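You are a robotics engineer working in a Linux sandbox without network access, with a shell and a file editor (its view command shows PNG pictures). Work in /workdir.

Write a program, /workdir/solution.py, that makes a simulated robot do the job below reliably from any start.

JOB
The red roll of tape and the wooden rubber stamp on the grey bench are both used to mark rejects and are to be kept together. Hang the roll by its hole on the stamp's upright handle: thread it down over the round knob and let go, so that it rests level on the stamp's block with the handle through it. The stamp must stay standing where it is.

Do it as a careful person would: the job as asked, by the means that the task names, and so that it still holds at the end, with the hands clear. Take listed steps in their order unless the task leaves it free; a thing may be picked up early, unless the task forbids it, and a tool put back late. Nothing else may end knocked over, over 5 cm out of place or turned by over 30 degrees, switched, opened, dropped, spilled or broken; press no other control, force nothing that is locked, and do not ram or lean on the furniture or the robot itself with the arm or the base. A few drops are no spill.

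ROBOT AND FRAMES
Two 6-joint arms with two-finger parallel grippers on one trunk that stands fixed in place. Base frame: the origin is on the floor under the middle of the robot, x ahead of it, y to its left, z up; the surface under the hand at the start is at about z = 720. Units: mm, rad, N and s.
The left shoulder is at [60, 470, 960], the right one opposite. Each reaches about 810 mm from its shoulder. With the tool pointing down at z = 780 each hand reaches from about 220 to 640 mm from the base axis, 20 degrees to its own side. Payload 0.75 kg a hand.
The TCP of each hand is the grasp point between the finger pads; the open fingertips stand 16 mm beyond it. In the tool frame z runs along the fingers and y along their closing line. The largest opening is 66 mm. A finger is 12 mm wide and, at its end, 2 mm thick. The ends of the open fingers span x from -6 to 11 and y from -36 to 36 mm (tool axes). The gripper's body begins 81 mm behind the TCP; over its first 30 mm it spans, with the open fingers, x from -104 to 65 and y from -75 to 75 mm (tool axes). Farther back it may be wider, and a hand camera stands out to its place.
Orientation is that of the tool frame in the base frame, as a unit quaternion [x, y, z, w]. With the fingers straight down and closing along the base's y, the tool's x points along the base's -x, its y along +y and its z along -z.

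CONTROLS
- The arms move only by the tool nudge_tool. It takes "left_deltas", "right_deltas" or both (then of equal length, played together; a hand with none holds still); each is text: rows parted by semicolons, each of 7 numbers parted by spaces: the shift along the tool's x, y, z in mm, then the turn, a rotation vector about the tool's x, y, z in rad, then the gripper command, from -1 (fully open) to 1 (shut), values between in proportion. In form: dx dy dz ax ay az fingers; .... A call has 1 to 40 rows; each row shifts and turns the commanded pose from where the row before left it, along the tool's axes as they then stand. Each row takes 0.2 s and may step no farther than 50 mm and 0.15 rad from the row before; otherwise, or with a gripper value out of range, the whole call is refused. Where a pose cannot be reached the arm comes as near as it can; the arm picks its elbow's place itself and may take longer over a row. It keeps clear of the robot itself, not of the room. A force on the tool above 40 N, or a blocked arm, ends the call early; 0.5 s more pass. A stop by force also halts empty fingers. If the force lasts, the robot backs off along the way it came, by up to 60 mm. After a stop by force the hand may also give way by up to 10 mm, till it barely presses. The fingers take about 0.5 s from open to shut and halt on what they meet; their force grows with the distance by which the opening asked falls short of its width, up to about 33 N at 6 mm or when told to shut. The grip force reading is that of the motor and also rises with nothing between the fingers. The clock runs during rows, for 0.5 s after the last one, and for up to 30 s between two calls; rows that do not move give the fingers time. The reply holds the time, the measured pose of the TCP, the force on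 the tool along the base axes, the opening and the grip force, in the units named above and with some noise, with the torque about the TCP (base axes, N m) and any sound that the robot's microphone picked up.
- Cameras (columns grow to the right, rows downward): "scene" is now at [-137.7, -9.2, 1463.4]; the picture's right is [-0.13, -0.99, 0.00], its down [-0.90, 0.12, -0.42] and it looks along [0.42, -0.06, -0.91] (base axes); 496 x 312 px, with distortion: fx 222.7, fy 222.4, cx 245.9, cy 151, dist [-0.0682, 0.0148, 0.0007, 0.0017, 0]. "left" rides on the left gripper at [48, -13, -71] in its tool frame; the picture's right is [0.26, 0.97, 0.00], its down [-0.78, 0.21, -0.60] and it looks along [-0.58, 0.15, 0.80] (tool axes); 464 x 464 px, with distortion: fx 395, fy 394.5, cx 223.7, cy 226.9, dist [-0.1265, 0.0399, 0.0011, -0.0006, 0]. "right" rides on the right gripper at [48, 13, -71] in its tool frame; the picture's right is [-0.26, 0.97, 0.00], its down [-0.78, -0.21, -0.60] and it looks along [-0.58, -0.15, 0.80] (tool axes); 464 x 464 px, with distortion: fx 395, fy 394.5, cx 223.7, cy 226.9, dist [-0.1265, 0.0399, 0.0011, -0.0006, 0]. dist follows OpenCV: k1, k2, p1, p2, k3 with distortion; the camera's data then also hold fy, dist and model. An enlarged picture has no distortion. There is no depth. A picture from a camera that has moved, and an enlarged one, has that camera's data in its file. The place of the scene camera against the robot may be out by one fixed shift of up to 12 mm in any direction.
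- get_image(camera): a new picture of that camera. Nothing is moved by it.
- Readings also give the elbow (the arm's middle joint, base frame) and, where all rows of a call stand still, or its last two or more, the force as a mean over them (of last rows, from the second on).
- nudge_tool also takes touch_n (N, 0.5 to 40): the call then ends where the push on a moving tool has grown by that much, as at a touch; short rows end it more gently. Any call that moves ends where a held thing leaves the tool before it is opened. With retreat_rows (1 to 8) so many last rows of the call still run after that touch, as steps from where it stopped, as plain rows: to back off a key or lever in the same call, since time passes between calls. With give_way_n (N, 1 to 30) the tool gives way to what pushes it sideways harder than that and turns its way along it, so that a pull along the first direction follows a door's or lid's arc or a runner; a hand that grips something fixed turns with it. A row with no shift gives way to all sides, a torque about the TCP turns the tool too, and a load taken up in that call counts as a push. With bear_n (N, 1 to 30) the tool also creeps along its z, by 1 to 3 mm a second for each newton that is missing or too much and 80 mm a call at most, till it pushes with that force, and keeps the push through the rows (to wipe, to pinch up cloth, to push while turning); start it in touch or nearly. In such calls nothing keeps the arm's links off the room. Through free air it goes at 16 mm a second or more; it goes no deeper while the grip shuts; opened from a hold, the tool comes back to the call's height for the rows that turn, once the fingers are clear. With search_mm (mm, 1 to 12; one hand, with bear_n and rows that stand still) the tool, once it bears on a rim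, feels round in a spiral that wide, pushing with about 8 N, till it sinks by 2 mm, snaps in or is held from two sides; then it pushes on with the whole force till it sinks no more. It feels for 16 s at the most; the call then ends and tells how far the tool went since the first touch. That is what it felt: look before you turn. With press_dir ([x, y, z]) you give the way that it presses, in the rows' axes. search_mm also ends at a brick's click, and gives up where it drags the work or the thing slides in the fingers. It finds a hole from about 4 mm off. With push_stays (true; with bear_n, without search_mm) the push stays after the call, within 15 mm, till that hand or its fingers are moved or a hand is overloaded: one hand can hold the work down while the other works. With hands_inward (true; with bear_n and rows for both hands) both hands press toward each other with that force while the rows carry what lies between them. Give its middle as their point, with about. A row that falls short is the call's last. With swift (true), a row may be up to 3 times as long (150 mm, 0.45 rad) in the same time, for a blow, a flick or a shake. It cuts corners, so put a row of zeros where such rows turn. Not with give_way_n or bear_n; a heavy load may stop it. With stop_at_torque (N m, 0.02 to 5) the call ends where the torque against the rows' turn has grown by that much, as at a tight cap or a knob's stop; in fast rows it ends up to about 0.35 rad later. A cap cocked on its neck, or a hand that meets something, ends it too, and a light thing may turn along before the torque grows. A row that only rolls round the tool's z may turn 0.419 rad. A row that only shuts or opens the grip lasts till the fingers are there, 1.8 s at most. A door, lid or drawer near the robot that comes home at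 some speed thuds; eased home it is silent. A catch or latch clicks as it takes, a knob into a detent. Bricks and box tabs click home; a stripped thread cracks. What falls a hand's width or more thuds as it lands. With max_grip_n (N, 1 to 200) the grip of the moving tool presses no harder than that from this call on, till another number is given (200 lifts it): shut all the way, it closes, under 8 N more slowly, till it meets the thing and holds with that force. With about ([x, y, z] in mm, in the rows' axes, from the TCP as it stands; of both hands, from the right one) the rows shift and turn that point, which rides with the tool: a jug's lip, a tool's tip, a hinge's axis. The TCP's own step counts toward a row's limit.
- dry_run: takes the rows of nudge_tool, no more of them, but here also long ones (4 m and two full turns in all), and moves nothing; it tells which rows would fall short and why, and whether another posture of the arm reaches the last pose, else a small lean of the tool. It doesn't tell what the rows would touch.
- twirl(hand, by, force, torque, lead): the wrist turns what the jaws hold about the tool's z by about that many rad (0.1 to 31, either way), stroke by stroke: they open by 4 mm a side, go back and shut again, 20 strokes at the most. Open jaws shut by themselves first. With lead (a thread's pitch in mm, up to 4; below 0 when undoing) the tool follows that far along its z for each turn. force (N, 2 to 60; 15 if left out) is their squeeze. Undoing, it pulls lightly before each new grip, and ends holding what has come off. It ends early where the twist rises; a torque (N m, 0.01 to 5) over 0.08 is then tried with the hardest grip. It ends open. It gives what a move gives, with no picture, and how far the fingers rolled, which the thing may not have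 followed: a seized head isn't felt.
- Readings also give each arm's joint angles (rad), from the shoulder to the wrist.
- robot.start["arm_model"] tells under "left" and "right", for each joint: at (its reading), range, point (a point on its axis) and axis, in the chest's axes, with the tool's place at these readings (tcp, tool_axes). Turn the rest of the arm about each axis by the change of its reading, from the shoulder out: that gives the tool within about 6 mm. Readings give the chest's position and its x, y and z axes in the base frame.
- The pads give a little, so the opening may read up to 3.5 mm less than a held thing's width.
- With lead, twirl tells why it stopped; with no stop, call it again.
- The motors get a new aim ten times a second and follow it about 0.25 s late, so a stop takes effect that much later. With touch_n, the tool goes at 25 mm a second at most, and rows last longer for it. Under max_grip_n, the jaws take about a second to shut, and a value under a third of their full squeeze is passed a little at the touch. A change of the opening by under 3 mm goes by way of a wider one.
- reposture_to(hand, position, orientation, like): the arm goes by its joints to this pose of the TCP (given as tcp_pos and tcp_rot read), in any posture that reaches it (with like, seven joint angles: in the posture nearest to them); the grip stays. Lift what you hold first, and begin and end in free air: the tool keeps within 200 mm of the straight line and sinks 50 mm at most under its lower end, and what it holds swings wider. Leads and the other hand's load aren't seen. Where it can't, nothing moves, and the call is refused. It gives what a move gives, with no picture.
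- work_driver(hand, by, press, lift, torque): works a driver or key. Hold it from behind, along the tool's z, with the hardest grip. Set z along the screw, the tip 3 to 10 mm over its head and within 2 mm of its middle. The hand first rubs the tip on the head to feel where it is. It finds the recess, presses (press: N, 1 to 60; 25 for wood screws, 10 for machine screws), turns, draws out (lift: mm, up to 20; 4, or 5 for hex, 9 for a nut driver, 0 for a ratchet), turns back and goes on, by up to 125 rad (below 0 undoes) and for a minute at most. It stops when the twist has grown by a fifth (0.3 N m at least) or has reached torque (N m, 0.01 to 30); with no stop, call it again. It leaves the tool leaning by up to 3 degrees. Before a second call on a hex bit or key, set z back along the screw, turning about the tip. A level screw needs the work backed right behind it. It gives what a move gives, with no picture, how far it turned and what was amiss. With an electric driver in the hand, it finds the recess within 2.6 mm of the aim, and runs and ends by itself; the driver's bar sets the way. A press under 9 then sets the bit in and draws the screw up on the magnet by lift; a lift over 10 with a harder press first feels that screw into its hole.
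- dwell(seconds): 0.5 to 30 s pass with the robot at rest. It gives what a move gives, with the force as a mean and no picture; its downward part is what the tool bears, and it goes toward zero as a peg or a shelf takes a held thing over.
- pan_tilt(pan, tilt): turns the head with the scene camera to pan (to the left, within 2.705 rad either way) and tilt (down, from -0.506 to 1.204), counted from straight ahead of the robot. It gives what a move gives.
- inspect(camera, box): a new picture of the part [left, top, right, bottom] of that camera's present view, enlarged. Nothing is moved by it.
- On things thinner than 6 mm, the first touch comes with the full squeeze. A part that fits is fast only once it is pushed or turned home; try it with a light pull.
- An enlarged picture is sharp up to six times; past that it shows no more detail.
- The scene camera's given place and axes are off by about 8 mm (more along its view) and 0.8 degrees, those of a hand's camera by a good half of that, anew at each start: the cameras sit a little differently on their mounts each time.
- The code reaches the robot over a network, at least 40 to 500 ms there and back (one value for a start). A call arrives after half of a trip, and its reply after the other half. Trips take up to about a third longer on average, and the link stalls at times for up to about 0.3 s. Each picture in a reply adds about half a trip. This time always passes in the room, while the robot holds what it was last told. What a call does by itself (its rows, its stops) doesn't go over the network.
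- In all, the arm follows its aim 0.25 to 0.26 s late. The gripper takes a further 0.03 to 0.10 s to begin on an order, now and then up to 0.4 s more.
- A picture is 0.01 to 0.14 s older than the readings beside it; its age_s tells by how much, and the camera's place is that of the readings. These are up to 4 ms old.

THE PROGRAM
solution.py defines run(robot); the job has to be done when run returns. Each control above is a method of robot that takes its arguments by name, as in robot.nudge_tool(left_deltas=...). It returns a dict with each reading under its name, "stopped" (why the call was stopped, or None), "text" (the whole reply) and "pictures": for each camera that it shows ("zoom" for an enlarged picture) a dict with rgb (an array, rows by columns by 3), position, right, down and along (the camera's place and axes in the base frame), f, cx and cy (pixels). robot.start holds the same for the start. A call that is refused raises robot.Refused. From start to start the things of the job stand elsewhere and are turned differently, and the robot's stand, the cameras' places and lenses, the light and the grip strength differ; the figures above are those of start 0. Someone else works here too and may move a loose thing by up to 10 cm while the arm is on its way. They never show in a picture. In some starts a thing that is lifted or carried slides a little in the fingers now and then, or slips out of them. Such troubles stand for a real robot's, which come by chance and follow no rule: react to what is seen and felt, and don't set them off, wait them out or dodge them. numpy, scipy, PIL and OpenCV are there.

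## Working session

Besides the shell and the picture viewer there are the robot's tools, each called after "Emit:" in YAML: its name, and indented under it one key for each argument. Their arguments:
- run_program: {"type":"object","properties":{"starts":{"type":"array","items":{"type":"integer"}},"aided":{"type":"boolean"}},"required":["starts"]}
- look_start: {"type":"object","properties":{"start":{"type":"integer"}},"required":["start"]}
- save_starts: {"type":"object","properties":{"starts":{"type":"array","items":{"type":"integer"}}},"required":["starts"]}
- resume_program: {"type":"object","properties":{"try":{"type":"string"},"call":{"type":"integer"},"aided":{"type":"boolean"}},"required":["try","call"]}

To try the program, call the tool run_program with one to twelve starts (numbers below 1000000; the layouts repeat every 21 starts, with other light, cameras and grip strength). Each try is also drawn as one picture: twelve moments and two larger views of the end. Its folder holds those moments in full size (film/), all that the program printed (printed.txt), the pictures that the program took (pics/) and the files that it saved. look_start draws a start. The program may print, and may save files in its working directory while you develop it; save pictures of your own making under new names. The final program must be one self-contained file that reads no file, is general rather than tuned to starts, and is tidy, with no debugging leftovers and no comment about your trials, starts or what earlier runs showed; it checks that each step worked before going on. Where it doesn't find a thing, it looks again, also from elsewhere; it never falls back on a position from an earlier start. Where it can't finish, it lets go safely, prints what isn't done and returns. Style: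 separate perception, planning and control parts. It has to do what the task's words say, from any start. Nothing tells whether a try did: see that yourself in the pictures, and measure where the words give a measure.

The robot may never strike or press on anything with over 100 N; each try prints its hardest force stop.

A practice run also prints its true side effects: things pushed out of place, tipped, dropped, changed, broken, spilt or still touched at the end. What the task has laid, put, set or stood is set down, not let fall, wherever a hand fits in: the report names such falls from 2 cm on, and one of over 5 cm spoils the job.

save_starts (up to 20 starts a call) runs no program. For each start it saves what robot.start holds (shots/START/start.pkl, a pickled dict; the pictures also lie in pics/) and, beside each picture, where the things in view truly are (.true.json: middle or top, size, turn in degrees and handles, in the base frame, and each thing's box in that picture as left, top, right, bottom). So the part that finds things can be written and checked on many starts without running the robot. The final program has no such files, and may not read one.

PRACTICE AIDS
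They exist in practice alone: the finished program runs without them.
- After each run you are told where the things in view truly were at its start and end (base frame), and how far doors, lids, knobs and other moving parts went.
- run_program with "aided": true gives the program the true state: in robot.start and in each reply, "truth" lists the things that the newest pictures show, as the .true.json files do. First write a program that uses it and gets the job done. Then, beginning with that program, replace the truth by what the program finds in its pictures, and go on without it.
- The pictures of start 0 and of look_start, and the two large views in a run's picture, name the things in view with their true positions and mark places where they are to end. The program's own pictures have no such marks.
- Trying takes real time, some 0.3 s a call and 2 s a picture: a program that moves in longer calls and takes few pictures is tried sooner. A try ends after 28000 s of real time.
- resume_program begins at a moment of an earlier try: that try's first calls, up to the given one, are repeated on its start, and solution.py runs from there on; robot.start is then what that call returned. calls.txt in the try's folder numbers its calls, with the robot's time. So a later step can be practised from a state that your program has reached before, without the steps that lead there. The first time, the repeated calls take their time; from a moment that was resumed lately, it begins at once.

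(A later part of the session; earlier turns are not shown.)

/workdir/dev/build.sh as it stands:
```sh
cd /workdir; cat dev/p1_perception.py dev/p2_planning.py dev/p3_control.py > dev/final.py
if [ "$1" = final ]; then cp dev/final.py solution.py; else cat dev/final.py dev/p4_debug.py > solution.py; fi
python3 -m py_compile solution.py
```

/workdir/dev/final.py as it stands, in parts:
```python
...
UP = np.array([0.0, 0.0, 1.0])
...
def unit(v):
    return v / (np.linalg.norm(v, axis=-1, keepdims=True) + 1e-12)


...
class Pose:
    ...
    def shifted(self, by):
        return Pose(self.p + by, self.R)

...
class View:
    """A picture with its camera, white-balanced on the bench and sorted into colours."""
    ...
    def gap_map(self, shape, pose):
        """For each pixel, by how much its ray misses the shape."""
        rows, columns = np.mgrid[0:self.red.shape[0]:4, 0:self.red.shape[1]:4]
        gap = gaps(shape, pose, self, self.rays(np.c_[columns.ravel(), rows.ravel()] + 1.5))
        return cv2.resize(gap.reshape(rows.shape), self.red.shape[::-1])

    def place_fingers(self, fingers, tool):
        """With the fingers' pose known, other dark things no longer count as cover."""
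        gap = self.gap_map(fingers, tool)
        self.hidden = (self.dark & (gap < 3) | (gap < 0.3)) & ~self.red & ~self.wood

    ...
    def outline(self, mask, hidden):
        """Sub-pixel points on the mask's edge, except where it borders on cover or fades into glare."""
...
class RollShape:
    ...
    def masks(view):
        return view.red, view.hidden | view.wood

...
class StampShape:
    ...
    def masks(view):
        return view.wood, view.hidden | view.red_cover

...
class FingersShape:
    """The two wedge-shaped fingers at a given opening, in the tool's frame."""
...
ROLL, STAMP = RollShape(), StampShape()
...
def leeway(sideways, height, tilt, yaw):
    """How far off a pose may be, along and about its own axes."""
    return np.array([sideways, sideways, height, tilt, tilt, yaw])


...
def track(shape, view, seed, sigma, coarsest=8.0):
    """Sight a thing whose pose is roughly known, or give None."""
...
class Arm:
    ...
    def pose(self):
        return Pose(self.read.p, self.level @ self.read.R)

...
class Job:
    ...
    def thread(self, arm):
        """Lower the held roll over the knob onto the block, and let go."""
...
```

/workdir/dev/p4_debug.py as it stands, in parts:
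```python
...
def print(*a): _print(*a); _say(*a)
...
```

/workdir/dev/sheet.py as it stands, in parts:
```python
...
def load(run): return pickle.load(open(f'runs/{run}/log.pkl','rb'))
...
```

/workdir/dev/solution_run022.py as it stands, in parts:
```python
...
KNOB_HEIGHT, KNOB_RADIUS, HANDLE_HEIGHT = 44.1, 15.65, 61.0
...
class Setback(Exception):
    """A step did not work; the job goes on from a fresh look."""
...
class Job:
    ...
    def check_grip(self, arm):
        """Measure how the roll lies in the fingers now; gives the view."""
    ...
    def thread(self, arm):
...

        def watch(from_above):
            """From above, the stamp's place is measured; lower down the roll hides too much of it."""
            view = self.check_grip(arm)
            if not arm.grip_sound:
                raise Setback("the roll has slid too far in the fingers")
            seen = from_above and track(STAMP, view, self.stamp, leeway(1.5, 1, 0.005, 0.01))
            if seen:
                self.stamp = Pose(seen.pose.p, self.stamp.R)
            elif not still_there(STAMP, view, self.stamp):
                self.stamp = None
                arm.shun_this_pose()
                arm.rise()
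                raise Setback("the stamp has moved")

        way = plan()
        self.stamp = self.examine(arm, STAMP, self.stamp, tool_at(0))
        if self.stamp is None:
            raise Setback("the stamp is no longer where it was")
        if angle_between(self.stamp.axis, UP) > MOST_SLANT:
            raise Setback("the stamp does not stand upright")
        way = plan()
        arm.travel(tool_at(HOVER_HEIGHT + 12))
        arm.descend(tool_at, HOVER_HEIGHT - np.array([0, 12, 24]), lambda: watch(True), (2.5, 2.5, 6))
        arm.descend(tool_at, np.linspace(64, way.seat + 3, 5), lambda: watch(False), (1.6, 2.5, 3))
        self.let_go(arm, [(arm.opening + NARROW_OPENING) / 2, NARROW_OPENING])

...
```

```bash
cd /workdir; cat > dev/low.py <<'E'
import sys,pickle,numpy as np
sys.path.insert(0,'/workdir/dev')
from final import *
np.set_printoptions(precision=1,suppress=True,linewidth=220,sign=' ')
D=pickle.load(open('/tmp/thread.pkl','rb'))
def err(x,stamp):
    r=Pose(*x['roll']); o=unit(r.R[:,1]*[1,1,0]); M=np.array([np.cross(o,UP),o,UP])
    t=np.array(x['T']['ro']['centre'])-x['T']['ru']['centre']+[0,0,22]
    return M@(r.p-stamp.p-t)
A=[];B=[]
for run,xs in D.items():
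    print(run)
    st=None
    for x in xs:
        v=View(x['pic'],Pose(*x['cam'])); v.place_fingers(FingersShape(x['opening']),Pose(*x['tool']))
        s0=Pose(*x['stamp']); h=x['roll'][0][2]-s0.p[2]
        if st is None or h>72: st=s0
        if h<72:
            s=track(STAMP,v,st,leeway(1.5,1.5,0.005,0.01),3.0)
            if s: st=Pose(s.pose.p,st.R)
            print('  h%3d'%h,err(x,s0),'->',err(x,st), s and 'm%.2f o%.2f'%(s.match,s.overlap), s and s.spread[:3])
    A.append(err(x,s0)); B.append(err(x,st))
for X in (A,B): print(np.mean(X,0),np.std(X,0),np.abs(X).max(0))
E
time python3 dev/low.py
```

```text
018_start12
  h 63 [-0.1 -1.7 -0.8] -> [-0.7 -0.2  1. ] m0.79 o0.90 [ 0.1  0.2  0.3]
  h 52 [ 0.6 -1.1 -1.5] -> [-0.4  0.1  0.1] m0.73 o0.93 [ 0.1  0.2  0.3]
  h 38 [ 0.5 -1.3 -1. ] -> [-1.2 -0.4  0.2] m0.91 o0.95 [ 0.1  0.2  0.3]
  h 27 [ 0.9 -1.6 -1.5] -> [-0.4 -0.4  1.1] m0.83 o0.95 [ 0.2  0.2  0.3]
  h 15 [ 1.9 -0.7 -1.7] -> [ 0.5  0.1  0.8] m0.76 o0.93 [ 0.3  0.3  0.5]
018_start23
  h 63 [ 1.5  0.3 -0.7] -> [ 1.1  0.2 -0.6] m0.88 o0.93 [ 0.5  0.2  0.4]
  h 49 [ 1.7  0.7  0. ] -> [ 0.1  0.8  0.2] m0.80 o0.95 [ 0.2  0.2  0.3]
  h 38 [ 1.2 -0.5 -0.4] -> [-0.1 -0.3 -0.3] m0.82 o0.92 [ 0.3  0.1  0.4]
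  h 25 [ 1.3  0.2  0.4] -> [ 0.1  0.4  0.3] m0.86 o0.96 [ 0.3  0.2  0.3]
  h 18 [ 1.7  0.3  0.1] -> [ 0.5  0.4  0.1] m0.80 o0.97 [ 0.2  0.1  0.3]
  h 38 [ 1.5  0.5 -0.1] -> [ 0.4  0.5 -0.6] m0.90 o0.94 [ 0.3  0.2  0.4]
  h 26 [ 1.4  0.2  0.2] -> [ 0.5  0.4 -0. ] m0.90 o0.98 [ 0.2  0.1  0.3]
  h 15 [ 1.3 -0.2  0.1] -> [ 0.4 -0.1 -0.1] None None
018_start24
  h 63 [ 0.1 -0.5 -0.4] -> [ 0.2 -0.4 -0.4] m0.88 o0.93 [ 0.1  0.2  0.3]
  h 49 [ 0.1  0.1 -0.1] -> [ 0.1 -0.7  0.2] m0.71 o0.93 [ 0.1  0.2  0.3]
  h 41 [ 0.7  0.1  0.3] -> [ 0.7 -0.8 -0.3] m0.73 o0.97 [ 0.1  0.3  0.5]
  h 26 [ 0.8  0.5 -0.5] -> [ 0.5 -0.5 -0.3] m0.98 o0.94 [ 0.5  0.8  1. ]
  h 14 [ 0.8  0.4 -0.3] -> [-0.2  0.5  1.3] m0.83 o0.90 [ 0.3  0.4  0.5]
  h 36 [ 0.4 -0.1 -0.5] -> [ 0.3 -0.8 -0.4] m0.73 o0.97 [ 0.1  0.3  0.4]
  h 31 [ 1.2  0.3  0.3] -> [ 1.  -0.6  0.1] m0.77 o0.95 [ 0.2  0.3  0.5]
  h 14 [ 0.4  0.1 -0.4] -> [ 0.2 -0.5  0.2] m0.92 o0.94 [ 0.5  0.7  0.8]
018_start26
  h 64 [-0.6 -0.2  0.7] -> [-0.7 -0.1  0.6] m0.80 o0.94 [ 0.3  0.3  0.4]
  h 51 [-0.2  0.8 -0. ] -> [-0.6  0.7  0.1] m0.75 o0.93 [ 0.3  0.3  0.4]
  h 38 [-0.5  0.7  0.7] -> [-0.8  0.3  1. ] m0.85 o0.98 [ 0.3  0.4  0.5]
  h 26 [-0.2  1.   0.5] -> [-0.2 -0.4 -0.4] m0.87 o0.96 [ 0.3  0.3  0.5]
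  h 15 [-0.3  0.7  0.3] -> [ 0.2 -0.2  0.1] m0.89 o0.96 [ 0.7  0.8  1. ]
  h 36 [-0.3  0.9  1. ] -> [-0.3  0.   0.4] m0.82 o0.96 [ 0.4  0.5  0.7]
  h 30 [-0.1  1.   0.8] -> [-0.1  0.1  0.2] None None
  h 15 [-0.4  0.1  1.1] -> [-0.  -1.1  0.3] m0.80 o0.96 [ 0.4  0.5  0.7]
018_start27
  h 64 [-0.1  1.5  0.8] -> [-0.6  1.2  0.8] m0.80 o0.95 [ 0.3  0.3  0.5]
  h 52 [ 0.3  0.7  1.3] -> [-0.6  0.5  1.3] m0.73 o0.92 [ 0.3  0.3  0.5]
  h 40 [ 0.4  0.8  0.8] -> [ 0.7 -1.6 -2.3] m0.69 o0.96 [ 0.3  0.3  0.5]
  h 28 [ 0.2  0.7  0.5] -> [ 0.3 -0.5 -0.6] m0.84 o0.94 [ 0.3  0.3  0.5]
  h 15 [ 0.4  1.2  0.6] -> [ 0.5 -0.1 -0.5] None None
  h 35 [ 0.4  0.9  0.8] -> [ 0.8 -0.6 -1.7] m0.88 o0.92 [ 0.3  0.3  0.5]
  h 31 [ 0.5  0.9  1.2] -> [ 0.8 -0.4 -0. ] m0.72 o0.92 [ 0.2  0.3  0.5]
  h 15 [ 0.1  1.5  0.5] -> [ 0.4  0.3 -0.8] None None
019_start28
  h 61 [ 0.2  0.6  1.2] -> [ 0.8  0.8  1.1] m0.72 o0.91 [ 0.1  0.3  0.4]
  h 52 [ 0.6  0.6  1.9] -> [ 1.2  0.8  1.8] None None
  h 39 [-0.5  0.   1. ] -> [ 0.1  0.3  0.9] None None
  h 28 [-0.7 -0.   1.5] -> [ 0.3  0.6  2.3] m0.80 o0.92 [ 0.2  0.2  0.4]
  h 15 [-0.1  0.7  1.4] -> [ 1.4  1.1  1.6] m0.81 o0.97 [ 0.2  0.2  0.4]
019_start32
  h 62 [-0.5  2.1  2.3] -> [ 0.2  0.5  0.8] m0.80 o0.91 [ 0.1  0.2  0.4]
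  h 53 [-0.6  1.8  2.2] -> [ 0.   0.2  0.7] None None
  h 43 [-0.4  1.7  2.1] -> [ 0.6  0.3  0.1] m0.79 o0.95 [ 0.1  0.2  0.4]
  h 29 [-1.4  1.3  2.4] -> [-0.4  0.6  1.4] m0.77 o0.96 [ 0.2  0.3  0.5]
  h 17 [-1.6  1.7  2.2] -> [-0.6  1.   1.2] None None
021_start35
  h 64 [-0.5 -0.1  0.3] -> [-0.5  0.2 -0.2] m0.82 o0.90 [ 0.1  0.2  0.3]
  h 49 [ 0.2  0.1  0.8] -> [-0.1  1.1  0.6] m0.75 o0.89 [ 0.1  0.3  0.3]
  h 42 [ 0.  -0.5  0.8] -> [-1.  -0.5 -1.6] m0.66 o0.92 [ 0.1  0.3  0.5]
  h 27 [ 0.3 -0.8  0.9] -> [-0.1  0.3  0.8] m0.75 o0.95 [ 0.2  0.3  0.5]
  h 16 [ 0.1 -0.5  0.7] -> [-0.2  0.9  0.6] m0.79 o0.96 [ 0.3  0.3  0.5]
021_start36
  h 62 [ 0.2 -0.3 -0.7] -> [ 0.  -0.1 -0.1] m0.81 o0.91 [ 0.2  0.3  0.4]
  h 53 [ 0.1 -0.5 -0.6] -> [-0.1 -0.3  0.1] None None
  h 38 [ 0.9 -0.3 -0.6] -> [ 0.4 -0.2  0.2] m0.87 o0.97 [ 0.2  0.4  0.5]
  h 28 [ 0.5 -0.5 -0.7] -> [ 0.4  0.   0.5] m0.87 o0.98 [ 0.2  0.3  0.5]
  h 16 [-0.1 -0.3 -0.7] -> [-0.1  0.3  0.1] m0.92 o0.98 [ 0.2  0.2  0.4]
  h 36 [ 0.7 -1.1 -0.5] -> [ 0.6 -0.7 -0.2] m0.99 o0.97 [ 0.2  0.3  0.5]
  h 29 [ 0.9 -0.3 -1.1] -> [ 0.8  0.2 -0.2] m0.85 o0.98 [ 0.2  0.3  0.5]
  h 17 [ 0.4  0.2 -0.4] -> [ 0.2  0.8  1. ] m0.92 o0.99 [ 0.2  0.3  0.4]
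021_start37
  h 64 [-0.3  0.8  1.2] -> [ 0.   0.5  0.8] None None
  h 50 [-0.9  0.9  2. ] -> [-0.5  0.6  1.7] None None
  h 39 [-0.5  1.3  1.1] -> [-0.1  0.9  0.6] m0.73 o0.93 [ 0.3  0.4  0.6]
  h 26 [-0.3  1.5  1. ] -> [-0.8  2.7  2.8] m0.91 o0.97 [ 0.3  0.3  0.5]
  h 15 [-0.7  1.7  1.8] -> [-0.2  1.2  1.7] m0.96 o0.97 [ 0.3  0.5  0.7]
021_start38
  h 62 [-0.1  0.2  0.6] -> [-0.1 -0.   0.5] m0.86 o0.95 [ 0.1  0.3  0.4]
  h 53 [-0.1  0.2 -0.1] -> [-0.1  0.   0.2] m0.69 o0.93 [ 0.1  0.3  0.4]
  h 40 [ 0.4  0.4  0.2] -> [ 0.4 -0.4 -0.7] m0.70 o0.95 [ 0.2  0.2  0.4]
  h 27 [-0.   0.4 -0. ] -> [-0.1  0.4  0.7] m0.90 o0.95 [ 0.2  0.2  0.4]
  h 17 [ 0.5 -0.  -0.2] -> [ 0.3 -0.2  0.3] m0.85 o0.95 [ 0.2  0.2  0.5]
021_start39
  h 64 [-0.6  1.6  1.8] -> [-0.4 -0.   0.8] m0.70 o0.92 [ 0.1  0.2  0.4]
  h 53 [-0.3  1.   2.4] -> [ 0.1 -1.   0.8] m0.71 o0.95 [ 0.1  0.2  0.3]
  h 41 [-0.9  1.8  2.1] -> [-0.3 -0.9  0.3] m0.86 o0.96 [ 0.1  0.3  0.5]
  h 26 [-1.4  1.8  1.6] -> [-0.8 -0.9 -0.2] None None
  h 17 [-1.2  1.7  2.2] -> [-4.8  4.8  8.4] m0.92 o0.98 [ 0.2  0.2  0.4]
021_start40
  h 64 [-1.4  1.6  1.4] -> [-0.9  1.   0.4] m0.91 o0.94 [ 0.1  0.2  0.4]
  h 53 [-1.1  2.   1.5] -> [-0.3  0.8  0.1] m0.76 o0.92 [ 0.1  0.2  0.3]
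  h 39 [-0.9  1.5  1.4] -> [-0.1 -0.3 -1.2] m0.86 o0.97 [ 0.2  0.3  0.5]
  h 27 [-1.1  1.4  1.9] -> [ 0.  -0.7 -0.8] m0.84 o0.94 [ 0.5  0.6  0.9]
  h 17 [-1.5  1.3  1.6] -> [-0.1 -0.9 -0.9] m0.87 o0.96 [ 0.6  0.8  1. ]
021_start41
  h 64 [ 1.5  2.   4.5] -> [ 1.9  0.9  2.5] m0.73 o0.93 [ 0.3  0.4  0.5]
  h 54 [ 0.9  1.5  4.2] -> [ 1.3  0.5  2.2] None None
  h 43 [ 1.3  1.3  4.3] -> [ 1.1  0.8  2.2] m0.87 o0.96 [ 0.2  0.4  0.6]
  h 29 [ 0.5  1.2  5. ] -> [ 0.2  0.5  2.4] m0.98 o0.98 [ 0.2  0.3  0.5]
  h 20 [ 1.2  1.9  4.9] -> [ 0.7  1.4  2.3] m0.82 o0.97 [ 0.2  0.3  0.5]
021_start42
  h 63 [-0.   0.4  1.9] -> [-0.1 -0.2  1.1] m0.75 o0.91 [ 0.1  0.2  0.3]
  h 51 [-0.   0.4  1.5] -> [-0.2 -0.6  0.1] m0.73 o0.92 [ 0.1  0.2  0.3]
  h 40 [-0.3  0.6  1.9] -> [-0.4 -0.5 -0.1] m0.93 o0.93 [ 0.1  0.2  0.3]
  h 26 [ 0.1  1.4  2.1] -> [-0.   0.3  0.6] m0.90 o0.97 [ 0.3  0.2  0.4]
  h 19 [ 0.3  0.7  2.2] -> [-0.2 -0.2  0.9] m0.87 o0.97 [ 0.3  0.2  0.4]
  h 38 [ 0.2  1.1  1.5] -> [-0.1 -0.4 -0.8] m0.90 o0.96 [ 0.2  0.2  0.4]
  h 30 [ 0.8  1.   1.5] -> [ 0.5  0.4  0.6] m0.95 o0.95 [ 0.2  0.2  0.4]
  h 16 [-0.1  0.5  1.5] -> [-0.3 -0.4  0.4] m0.87 o0.96 [ 0.3  0.2  0.5]
021_start43
  h 65 [ 0.8  1.1  1.1] -> [ 0.8  0.8  0.5] m0.88 o0.93 [ 0.1  0.2  0.3]
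  h 52 [ 0.4  1.4  1.1] -> [ 0.5  0.8  0.5] m0.75 o0.89 [ 0.1  0.2  0.3]
  h 40 [-0.1  1.6  0.8] -> [-0.3  0.4 -0.8] m0.79 o0.93 [ 0.2  0.2  0.4]
  h 30 [-0.2  1.9  0.8] -> [-0.4  0.7 -0.8] None None
  h 18 [-0.2  1.3  1.2] -> [-0.1 -0.8 -0.5] m0.77 o0.96 [ 0.4  0.2  0.5]
  h 31 [ 0.   1.9  0.9] -> [-0.3  0.4 -0.3] m0.69 o0.93 [ 0.5  0.4  0.8]
  h 31 [ 0.3  1.5  1.6] -> [ 0.  -0.   0.4] None None
  h 21 [ 0.1  1.9  0.9] -> [-0.2  0.5 -0.4] None None
021_start44
  h 64 [-0.7  0.2  0.6] -> [-0.5 -0.1  0.2] m0.81 o0.94 [ 0.1  0.2  0.3]
  h 51 [-0.   0.5  0.5] -> [ 0.5  0.3  0.2] m0.74 o0.92 [ 0.1  0.2  0.3]
  h 36 [-0.4  0.8  0.7] -> [-0.2  1.1  0.4] m0.68 o0.96 [ 0.2  0.2  0.4]
  h 28 [-0.4 -0.1  0.4] -> [-0.3  0.1  0.8] m0.76 o0.96 [ 0.2  0.2  0.4]
  h 15 [-0.4 -0.1  1.1] -> [-5.2  5.1  7.9] m0.88 o0.97 [ 0.3  0.2  0.4]
021_start45
  h 64 [-0.3  1.4  1.5] -> [-0.3  0.8  1.1] m0.75 o0.92 [ 0.1  0.2  0.3]
  h 51 [-0.9  1.3  1.9] -> [-0.9  0.4  1.6] m0.69 o0.93 [ 0.1  0.2  0.3]
  h 39 [ 0.1  1.2  1.6] -> [ 0.2 -0.1  0.8] m0.89 o0.96 [ 0.1  0.3  0.5]
  h 25 [-0.3  1.2  1.2] -> [ 0.5 -0.8  0.3] m0.86 o0.97 [ 0.3  0.2  0.5]
  h 16 [-0.4  1.6  1.3] -> [ 0.  -0.3  0.7] m0.83 o0.99 [ 0.3  0.3  0.5]
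  h 37 [ 0.1  1.1  1.8] -> [ 0.3 -0.1  1.3] m1.00 o0.95 [ 0.1  0.3  0.5]
  h 28 [-0.5  1.6  1.6] -> [ 0.5 -0.6  0.3] m0.88 o0.97 [ 0.3  0.2  0.5]
  h 16 [-0.2  1.1  1.5] -> [ 0.9 -1.7 -0.1] m0.84 o0.96 [ 0.3  0.3  0.5]
030_start110
  h 65 [ 1.7  3.6  4.6] -> [ 1.7  2.8  3.8] m0.81 o0.91 [ 0.2  0.1  0.4]
  h 55 [ 2.4  3.3  4.7] -> [ 1.9  2.1  3.1] m0.65 o0.93 [ 0.2  0.1  0.3]
  h 41 [ 2.7  4.2  4.3] -> [ 2.2  2.9  2.6] None None
  h 32 [ 2.7  3.7  3.7] -> [ 2.2  2.5  2. ] None None
  h 24 [ 1.8  3.7  4.4] -> [ 1.2  2.4  2.8] None None
030_start116
  h 63 [-0.9  2.   3.4] -> [-0.6  2.   2.5] None None
  h 51 [-1.1  1.3  3.5] -> [ 0.  -0.   0.8] m0.71 o0.93 [ 0.1  0.3  0.4]
  h 40 [-1.   1.9  3.1] -> [ 0.7  0.4 -0.1] m0.68 o0.94 [ 0.2  0.3  0.5]
  h 28 [-1.2  1.8  2.6] -> [ 0.5  0.2 -0.6] None None
  h 17 [-1.5  1.   3.5] -> [ 0.2 -0.5  0.3] None None
[ 0.   0.9  1.3] [ 1.   1.   1.6] [ 1.9  3.7  4.9]
[-0.3  0.7  1.4] [ 1.7  1.7  2.4] [ 5.2  5.1  8.4]
real	0m46.191s
user	0m43.972s
sys	0m0.425s
```

```bash
cd /workdir; cat > dev/lowview.py <<'E'
import sys,pickle,numpy as np,cv2
sys.path.insert(0,'/workdir/dev')
from final import *
from PIL import Image
np.set_printoptions(precision=1,suppress=True,linewidth=220,sign=' ')
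D=pickle.load(open('/tmp/thread.pkl','rb'))
tiles=[]
for a in sys.argv[1:]:
    run,ks=a.split(':')
    for k in map(int,ks.split(',')):
        x=D[run][k]
        v=View(x['pic'],Pose(*x['cam'])); v.place_fingers(FingersShape(x['opening']),Pose(*x['tool']))
        s0=Pose(*x['stamp']); r=Pose(*x['roll'])
        t=np.array(x['T']['ro']['centre'])-x['T']['ru']['centre']+[0,0,22]
        true=Pose(r.p-t,s0.R)
        S=2; im=cv2.resize(np.array(x['pic']['rgb'],np.uint8),None,fx=S,fy=S,interpolation=cv2.INTER_CUBIC)
        for sh,p,c in ((STAMP,s0,(0,0,255)),(STAMP,true,(0,255,0)),(ROLL,r,(255,255,255))):
            g=cv2.resize(v.gap_map(sh,p),None,fx=S,fy=S)
            cv2.drawContours(im,cv2.findContours((g<0).astype(np.uint8),cv2.RETR_LIST,cv2.CHAIN_APPROX_NONE)[0],-1,c,1)
        for p in v.outline(*STAMP.masks(v)): cv2.circle(im,tuple(np.rint(p*S+0.5).astype(int).tolist()),1,(255,255,0),-1)
        tiles.append(im[:560,200:])
rows=[np.hstack(tiles[i:i+2]) for i in range(0,len(tiles),2)]
Image.fromarray(np.vstack(rows)).save('pics/t.png')
E
python3 dev/lowview.py 030_start110:2,4,5,6 021_start39:6,7
```

```text
(no output)
```

View /workdir/pics/t.png

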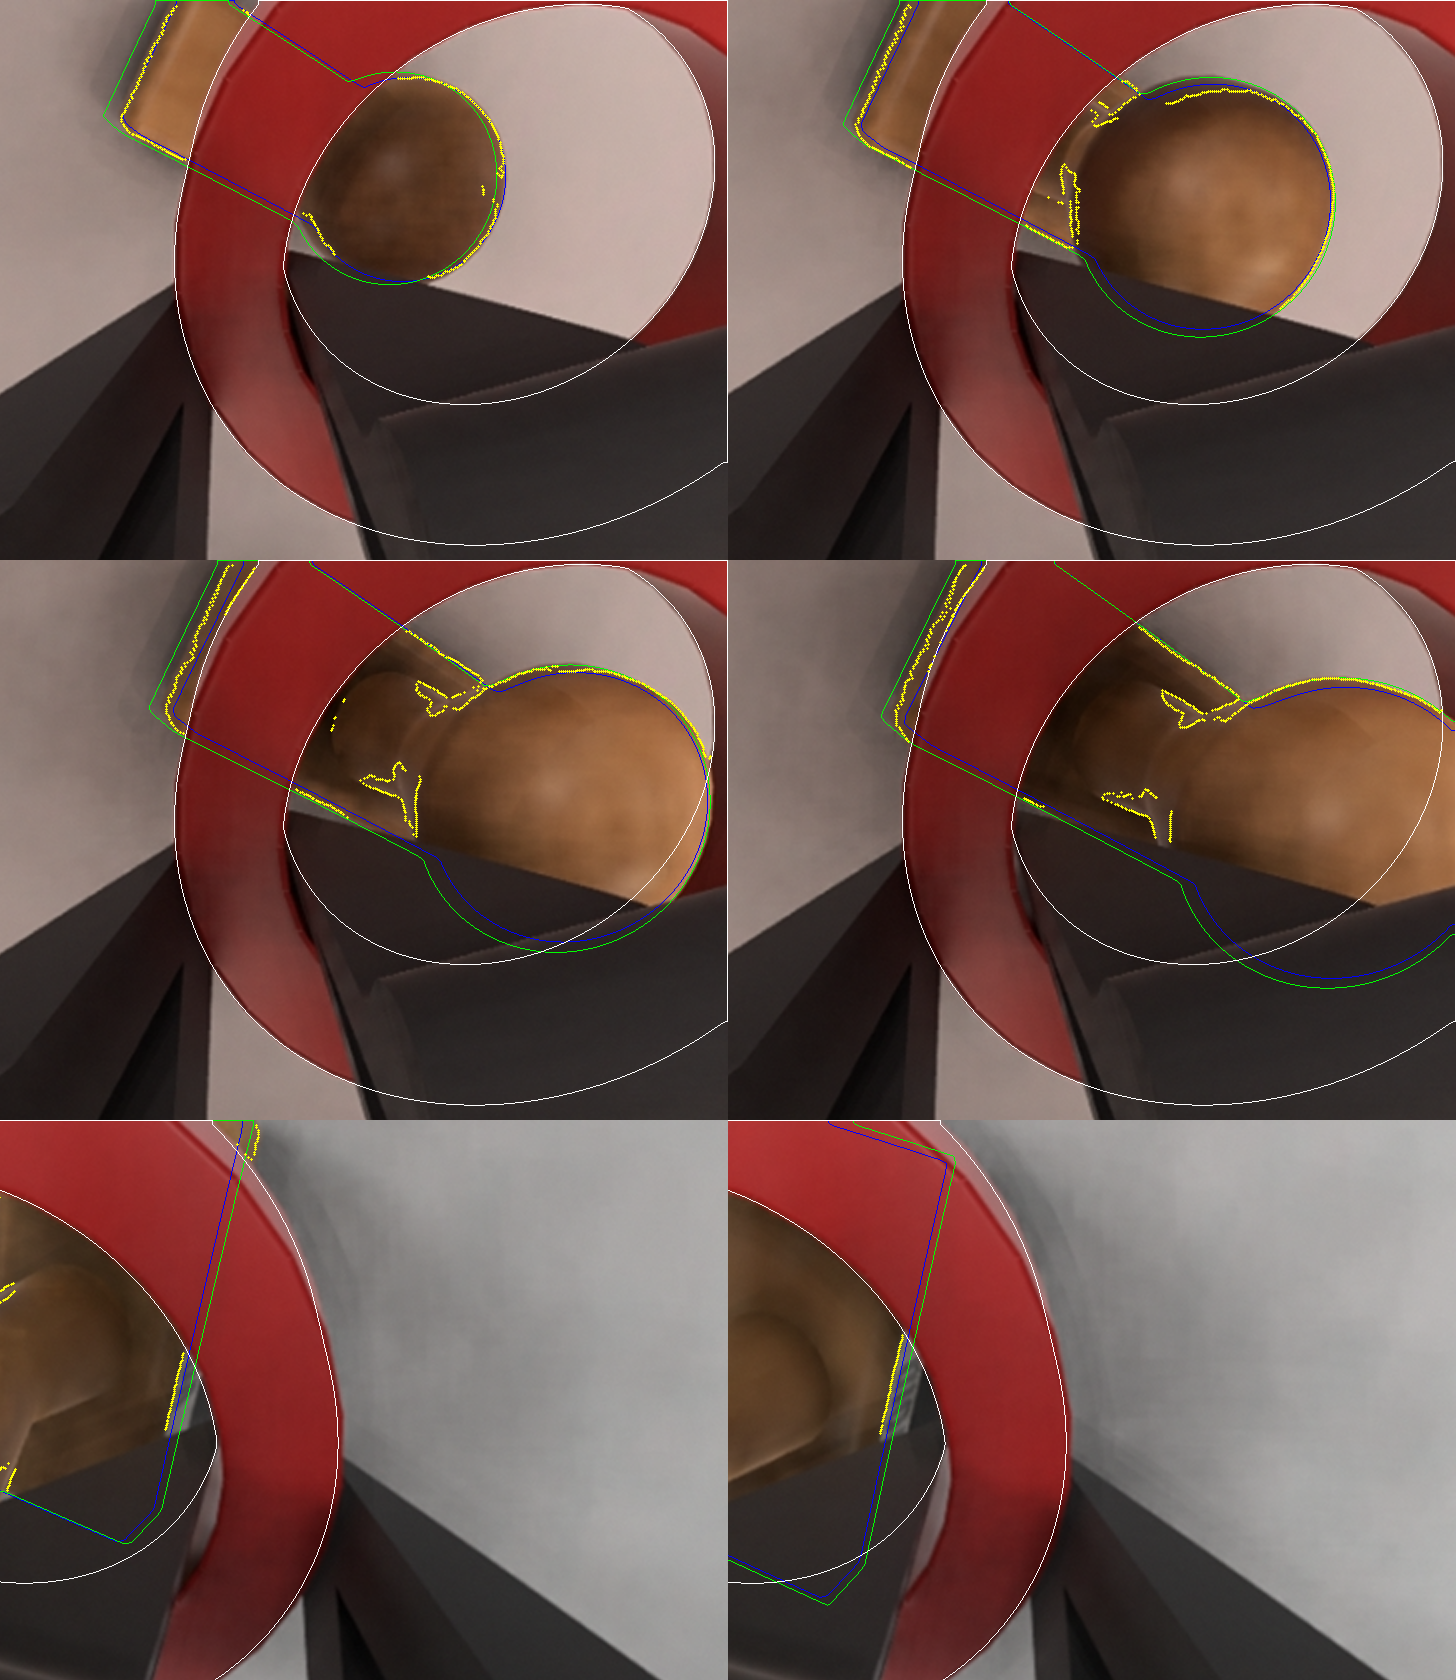

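```bash
cd /workdir; cat > dev/low2.py <<'E'
import sys,pickle,numpy as np
sys.path.insert(0,'/workdir/dev')
from final import *
np.set_printoptions(precision=1,suppress=True,linewidth=220,sign=' ')
D=pickle.load(open('/tmp/thread.pkl','rb'))
def err(x,stamp):
    r=Pose(*x['roll']); o=unit(r.R[:,1]*[1,1,0]); M=np.array([np.cross(o,UP),o,UP])
    t=np.array(x['T']['ro']['centre'])-x['T']['ru']['centre']+[0,0,22]
    return M@(r.p-stamp.p-t)
for xs in D.values():
    for x in xs:
        v=View(x['pic'],Pose(*x['cam'])); v.place_fingers(FingersShape(x['opening']),Pose(*x['tool'])); x['v']=v
def variant(low,sig,coarse,gate,blend=1):
    E=[];big=0
    for run,xs in D.items():
        st=None; last=[]
        for x in xs:
            s0=Pose(*x['stamp']); h=x['roll'][0][2]-s0.p[2]
            if st is None or h>72: st=s0
            if low<h<72:
                s=track(STAMP,x['v'],st,sig,coarse)
                if s:
                    d=s.pose.p-st.p
                    if np.linalg.norm(d)<gate: st=st.shifted(blend*d)
                    else: big+=1
            last.append(err(x,st))
        E.append(np.mean(last[-1:],0))
    E=np.array(E); print(low,sig[[0,2]],coarse,gate,blend,'mean',E.mean(0),'rms',np.sqrt((E**2).mean(0)),'max',np.abs(E).max(0),'gated',big, '110:',E[-2])
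a=leeway(1.5,1,0.005,0.01); b=leeway(1.5,1.5,0.005,0.01)
variant(99,a,8,5)
variant(33,a,8,99)
variant(45,a,8,99)
variant(33,a,3,4)
variant(22,a,3,4)
variant(22,a,8,4)
variant(0,a,8,4)
variant(22,a,3,4,0.6)
E
time python3 dev/low2.py
```

```text
99 [ 1.5  1. ] 8 5 1 mean [-0.1  0.8  1.1] rms [ 1.   1.4  1.9] max [ 2.3  3.8  4.6] gated 0 110: [ 1.7  3.8  4.1]
33 [ 1.5  1. ] 8 99 1 mean [ 0.1  0.2  0.2] rms [ 0.6  0.9  1.3] max [ 1.3  2.5  3.3] gated 0 110: [ 1.3  2.5  2.8]
45 [ 1.5  1. ] 8 99 1 mean [ 0.   0.4  0.8] rms [ 0.7  0.9  1.2] max [ 1.7  2.5  3.2] gated 0 110: [ 1.3  2.5  2.8]
33 [ 1.5  1. ] 3 4 1 mean [ 0.1  0.2  0.2] rms [ 0.6  0.9  1.3] max [ 1.3  2.5  3.3] gated 0 110: [ 1.3  2.5  2.8]
22 [ 1.5  1. ] 3 4 1 mean [ 0.1  0.3  0.7] rms [ 0.6  1.   1.4] max [ 1.3  2.6  3.4] gated 0 110: [ 1.3  2.5  2.8]
22 [ 1.5  1. ] 8 4 1 mean [ 0.1  0.3  0.7] rms [ 0.6  1.   1.4] max [ 1.3  2.6  3.4] gated 0 110: [ 1.3  2.5  2.8]
0 [ 1.5  1. ] 8 4 1 mean [ 0.2  0.2  0.7] rms [ 0.6  1.   1.2] max [ 1.4  2.5  2.8] gated 0 110: [ 1.3  2.5  2.8]
22 [ 1.5  1. ] 3 4 0.6 mean [ 0.1  0.4  0.7] rms [ 0.6  1.   1.3] max [ 1.5  2.8  3.2] gated 0 110: [ 1.5  2.8  3.2]
real	2m4.675s
user	1m57.185s
sys	0m3.793s
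```

```bash
cd /workdir; cat dev/sub.py; PYTHONPATH=dev python3 - <<'E'
p='dev/p3_control.py'
s=open(p).read()
old='''        def watch(from_above):
            """From above, the stamp's place is measured; lower down the roll hides too much of it."""
            view = self.check_grip(arm)
            if not arm.grip_sound:
                raise Setback("the roll has slid too far in the fingers")
            seen = from_above and track(STAMP, view, self.stamp, leeway(1.5, 1, 0.005, 0.01))
'''
new='''        def watch():
            """Down to the knob, the stamp's place is measured; lower down too little of it shows."""
            view = self.check_grip(arm)
            if not arm.grip_sound:
                raise Setback("the roll has slid too far in the fingers")
            above = (arm.pose @ arm.grip).p[2] > self.stamp.p[2] + KNOB_HEIGHT
            seen = above and track(STAMP, view, self.stamp, leeway(1.5, 1, 0.005, 0.01))
'''
assert s.count(old)==1; s=s.replace(old,new)
for a in ('lambda: watch(True)','lambda: watch(False)'):
    assert s.count(a)==1; s=s.replace(a,'watch')
open(p,'w').write(s)
p='dev/p2_planning.py'; t=open(p).read(); print(repr(t[-60:]),repr(s[:30]))
if s.startswith('\n'): t=t.rstrip('\n')+'\n'; s='\n\n'+s.lstrip('\n'); open('dev/p3_control.py','w').write(s)
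else: t=t.rstrip('\n')+'\n\n\n'
open(p,'w').write(t)
E
sh dev/build.sh final; diff dev/solution_run022.py solution.py; awk 'length>120' solution.py | wc -l; python3 -m pyflakes solution.py 2>&1 | head
```

```text
def sub(f,pairs):
    s=open(f).read()
    for a,b in pairs:
        assert s.count(a)==1,(f,a,s.count(a))
        s=s.replace(a,b)
    open(f,'w').write(s)
'd and level and angle_between(stamp.axis, UP) < MOST_SLANT\n\n' '\n\n# =========================='
697d696
< 
1071,1072c1070,1071
<         def watch(from_above):
<             """From above, the stamp's place is measured; lower down the roll hides too much of it."""
---
>         def watch():
>             """Down to the knob, the stamp's place is measured; lower down too little of it shows."""
1076c1075,1076
<             seen = from_above and track(STAMP, view, self.stamp, leeway(1.5, 1, 0.005, 0.01))
---
>             above = (arm.pose @ arm.grip).p[2] > self.stamp.p[2] + KNOB_HEIGHT
>             seen = above and track(STAMP, view, self.stamp, leeway(1.5, 1, 0.005, 0.01))
1093,1094c1093,1094
<         arm.descend(tool_at, HOVER_HEIGHT - np.array([0, 12, 24]), lambda: watch(True), (2.5, 2.5, 6))
<         arm.descend(tool_at, np.linspace(64, way.seat + 3, 5), lambda: watch(False), (1.6, 2.5, 3))
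---
>         arm.descend(tool_at, HOVER_HEIGHT - np.array([0, 12, 24]), watch, (2.5, 2.5, 6))
>         arm.descend(tool_at, np.linspace(64, way.seat + 3, 5), watch, (1.6, 2.5, 3))
0
python3.13: No module named pyflakes
```

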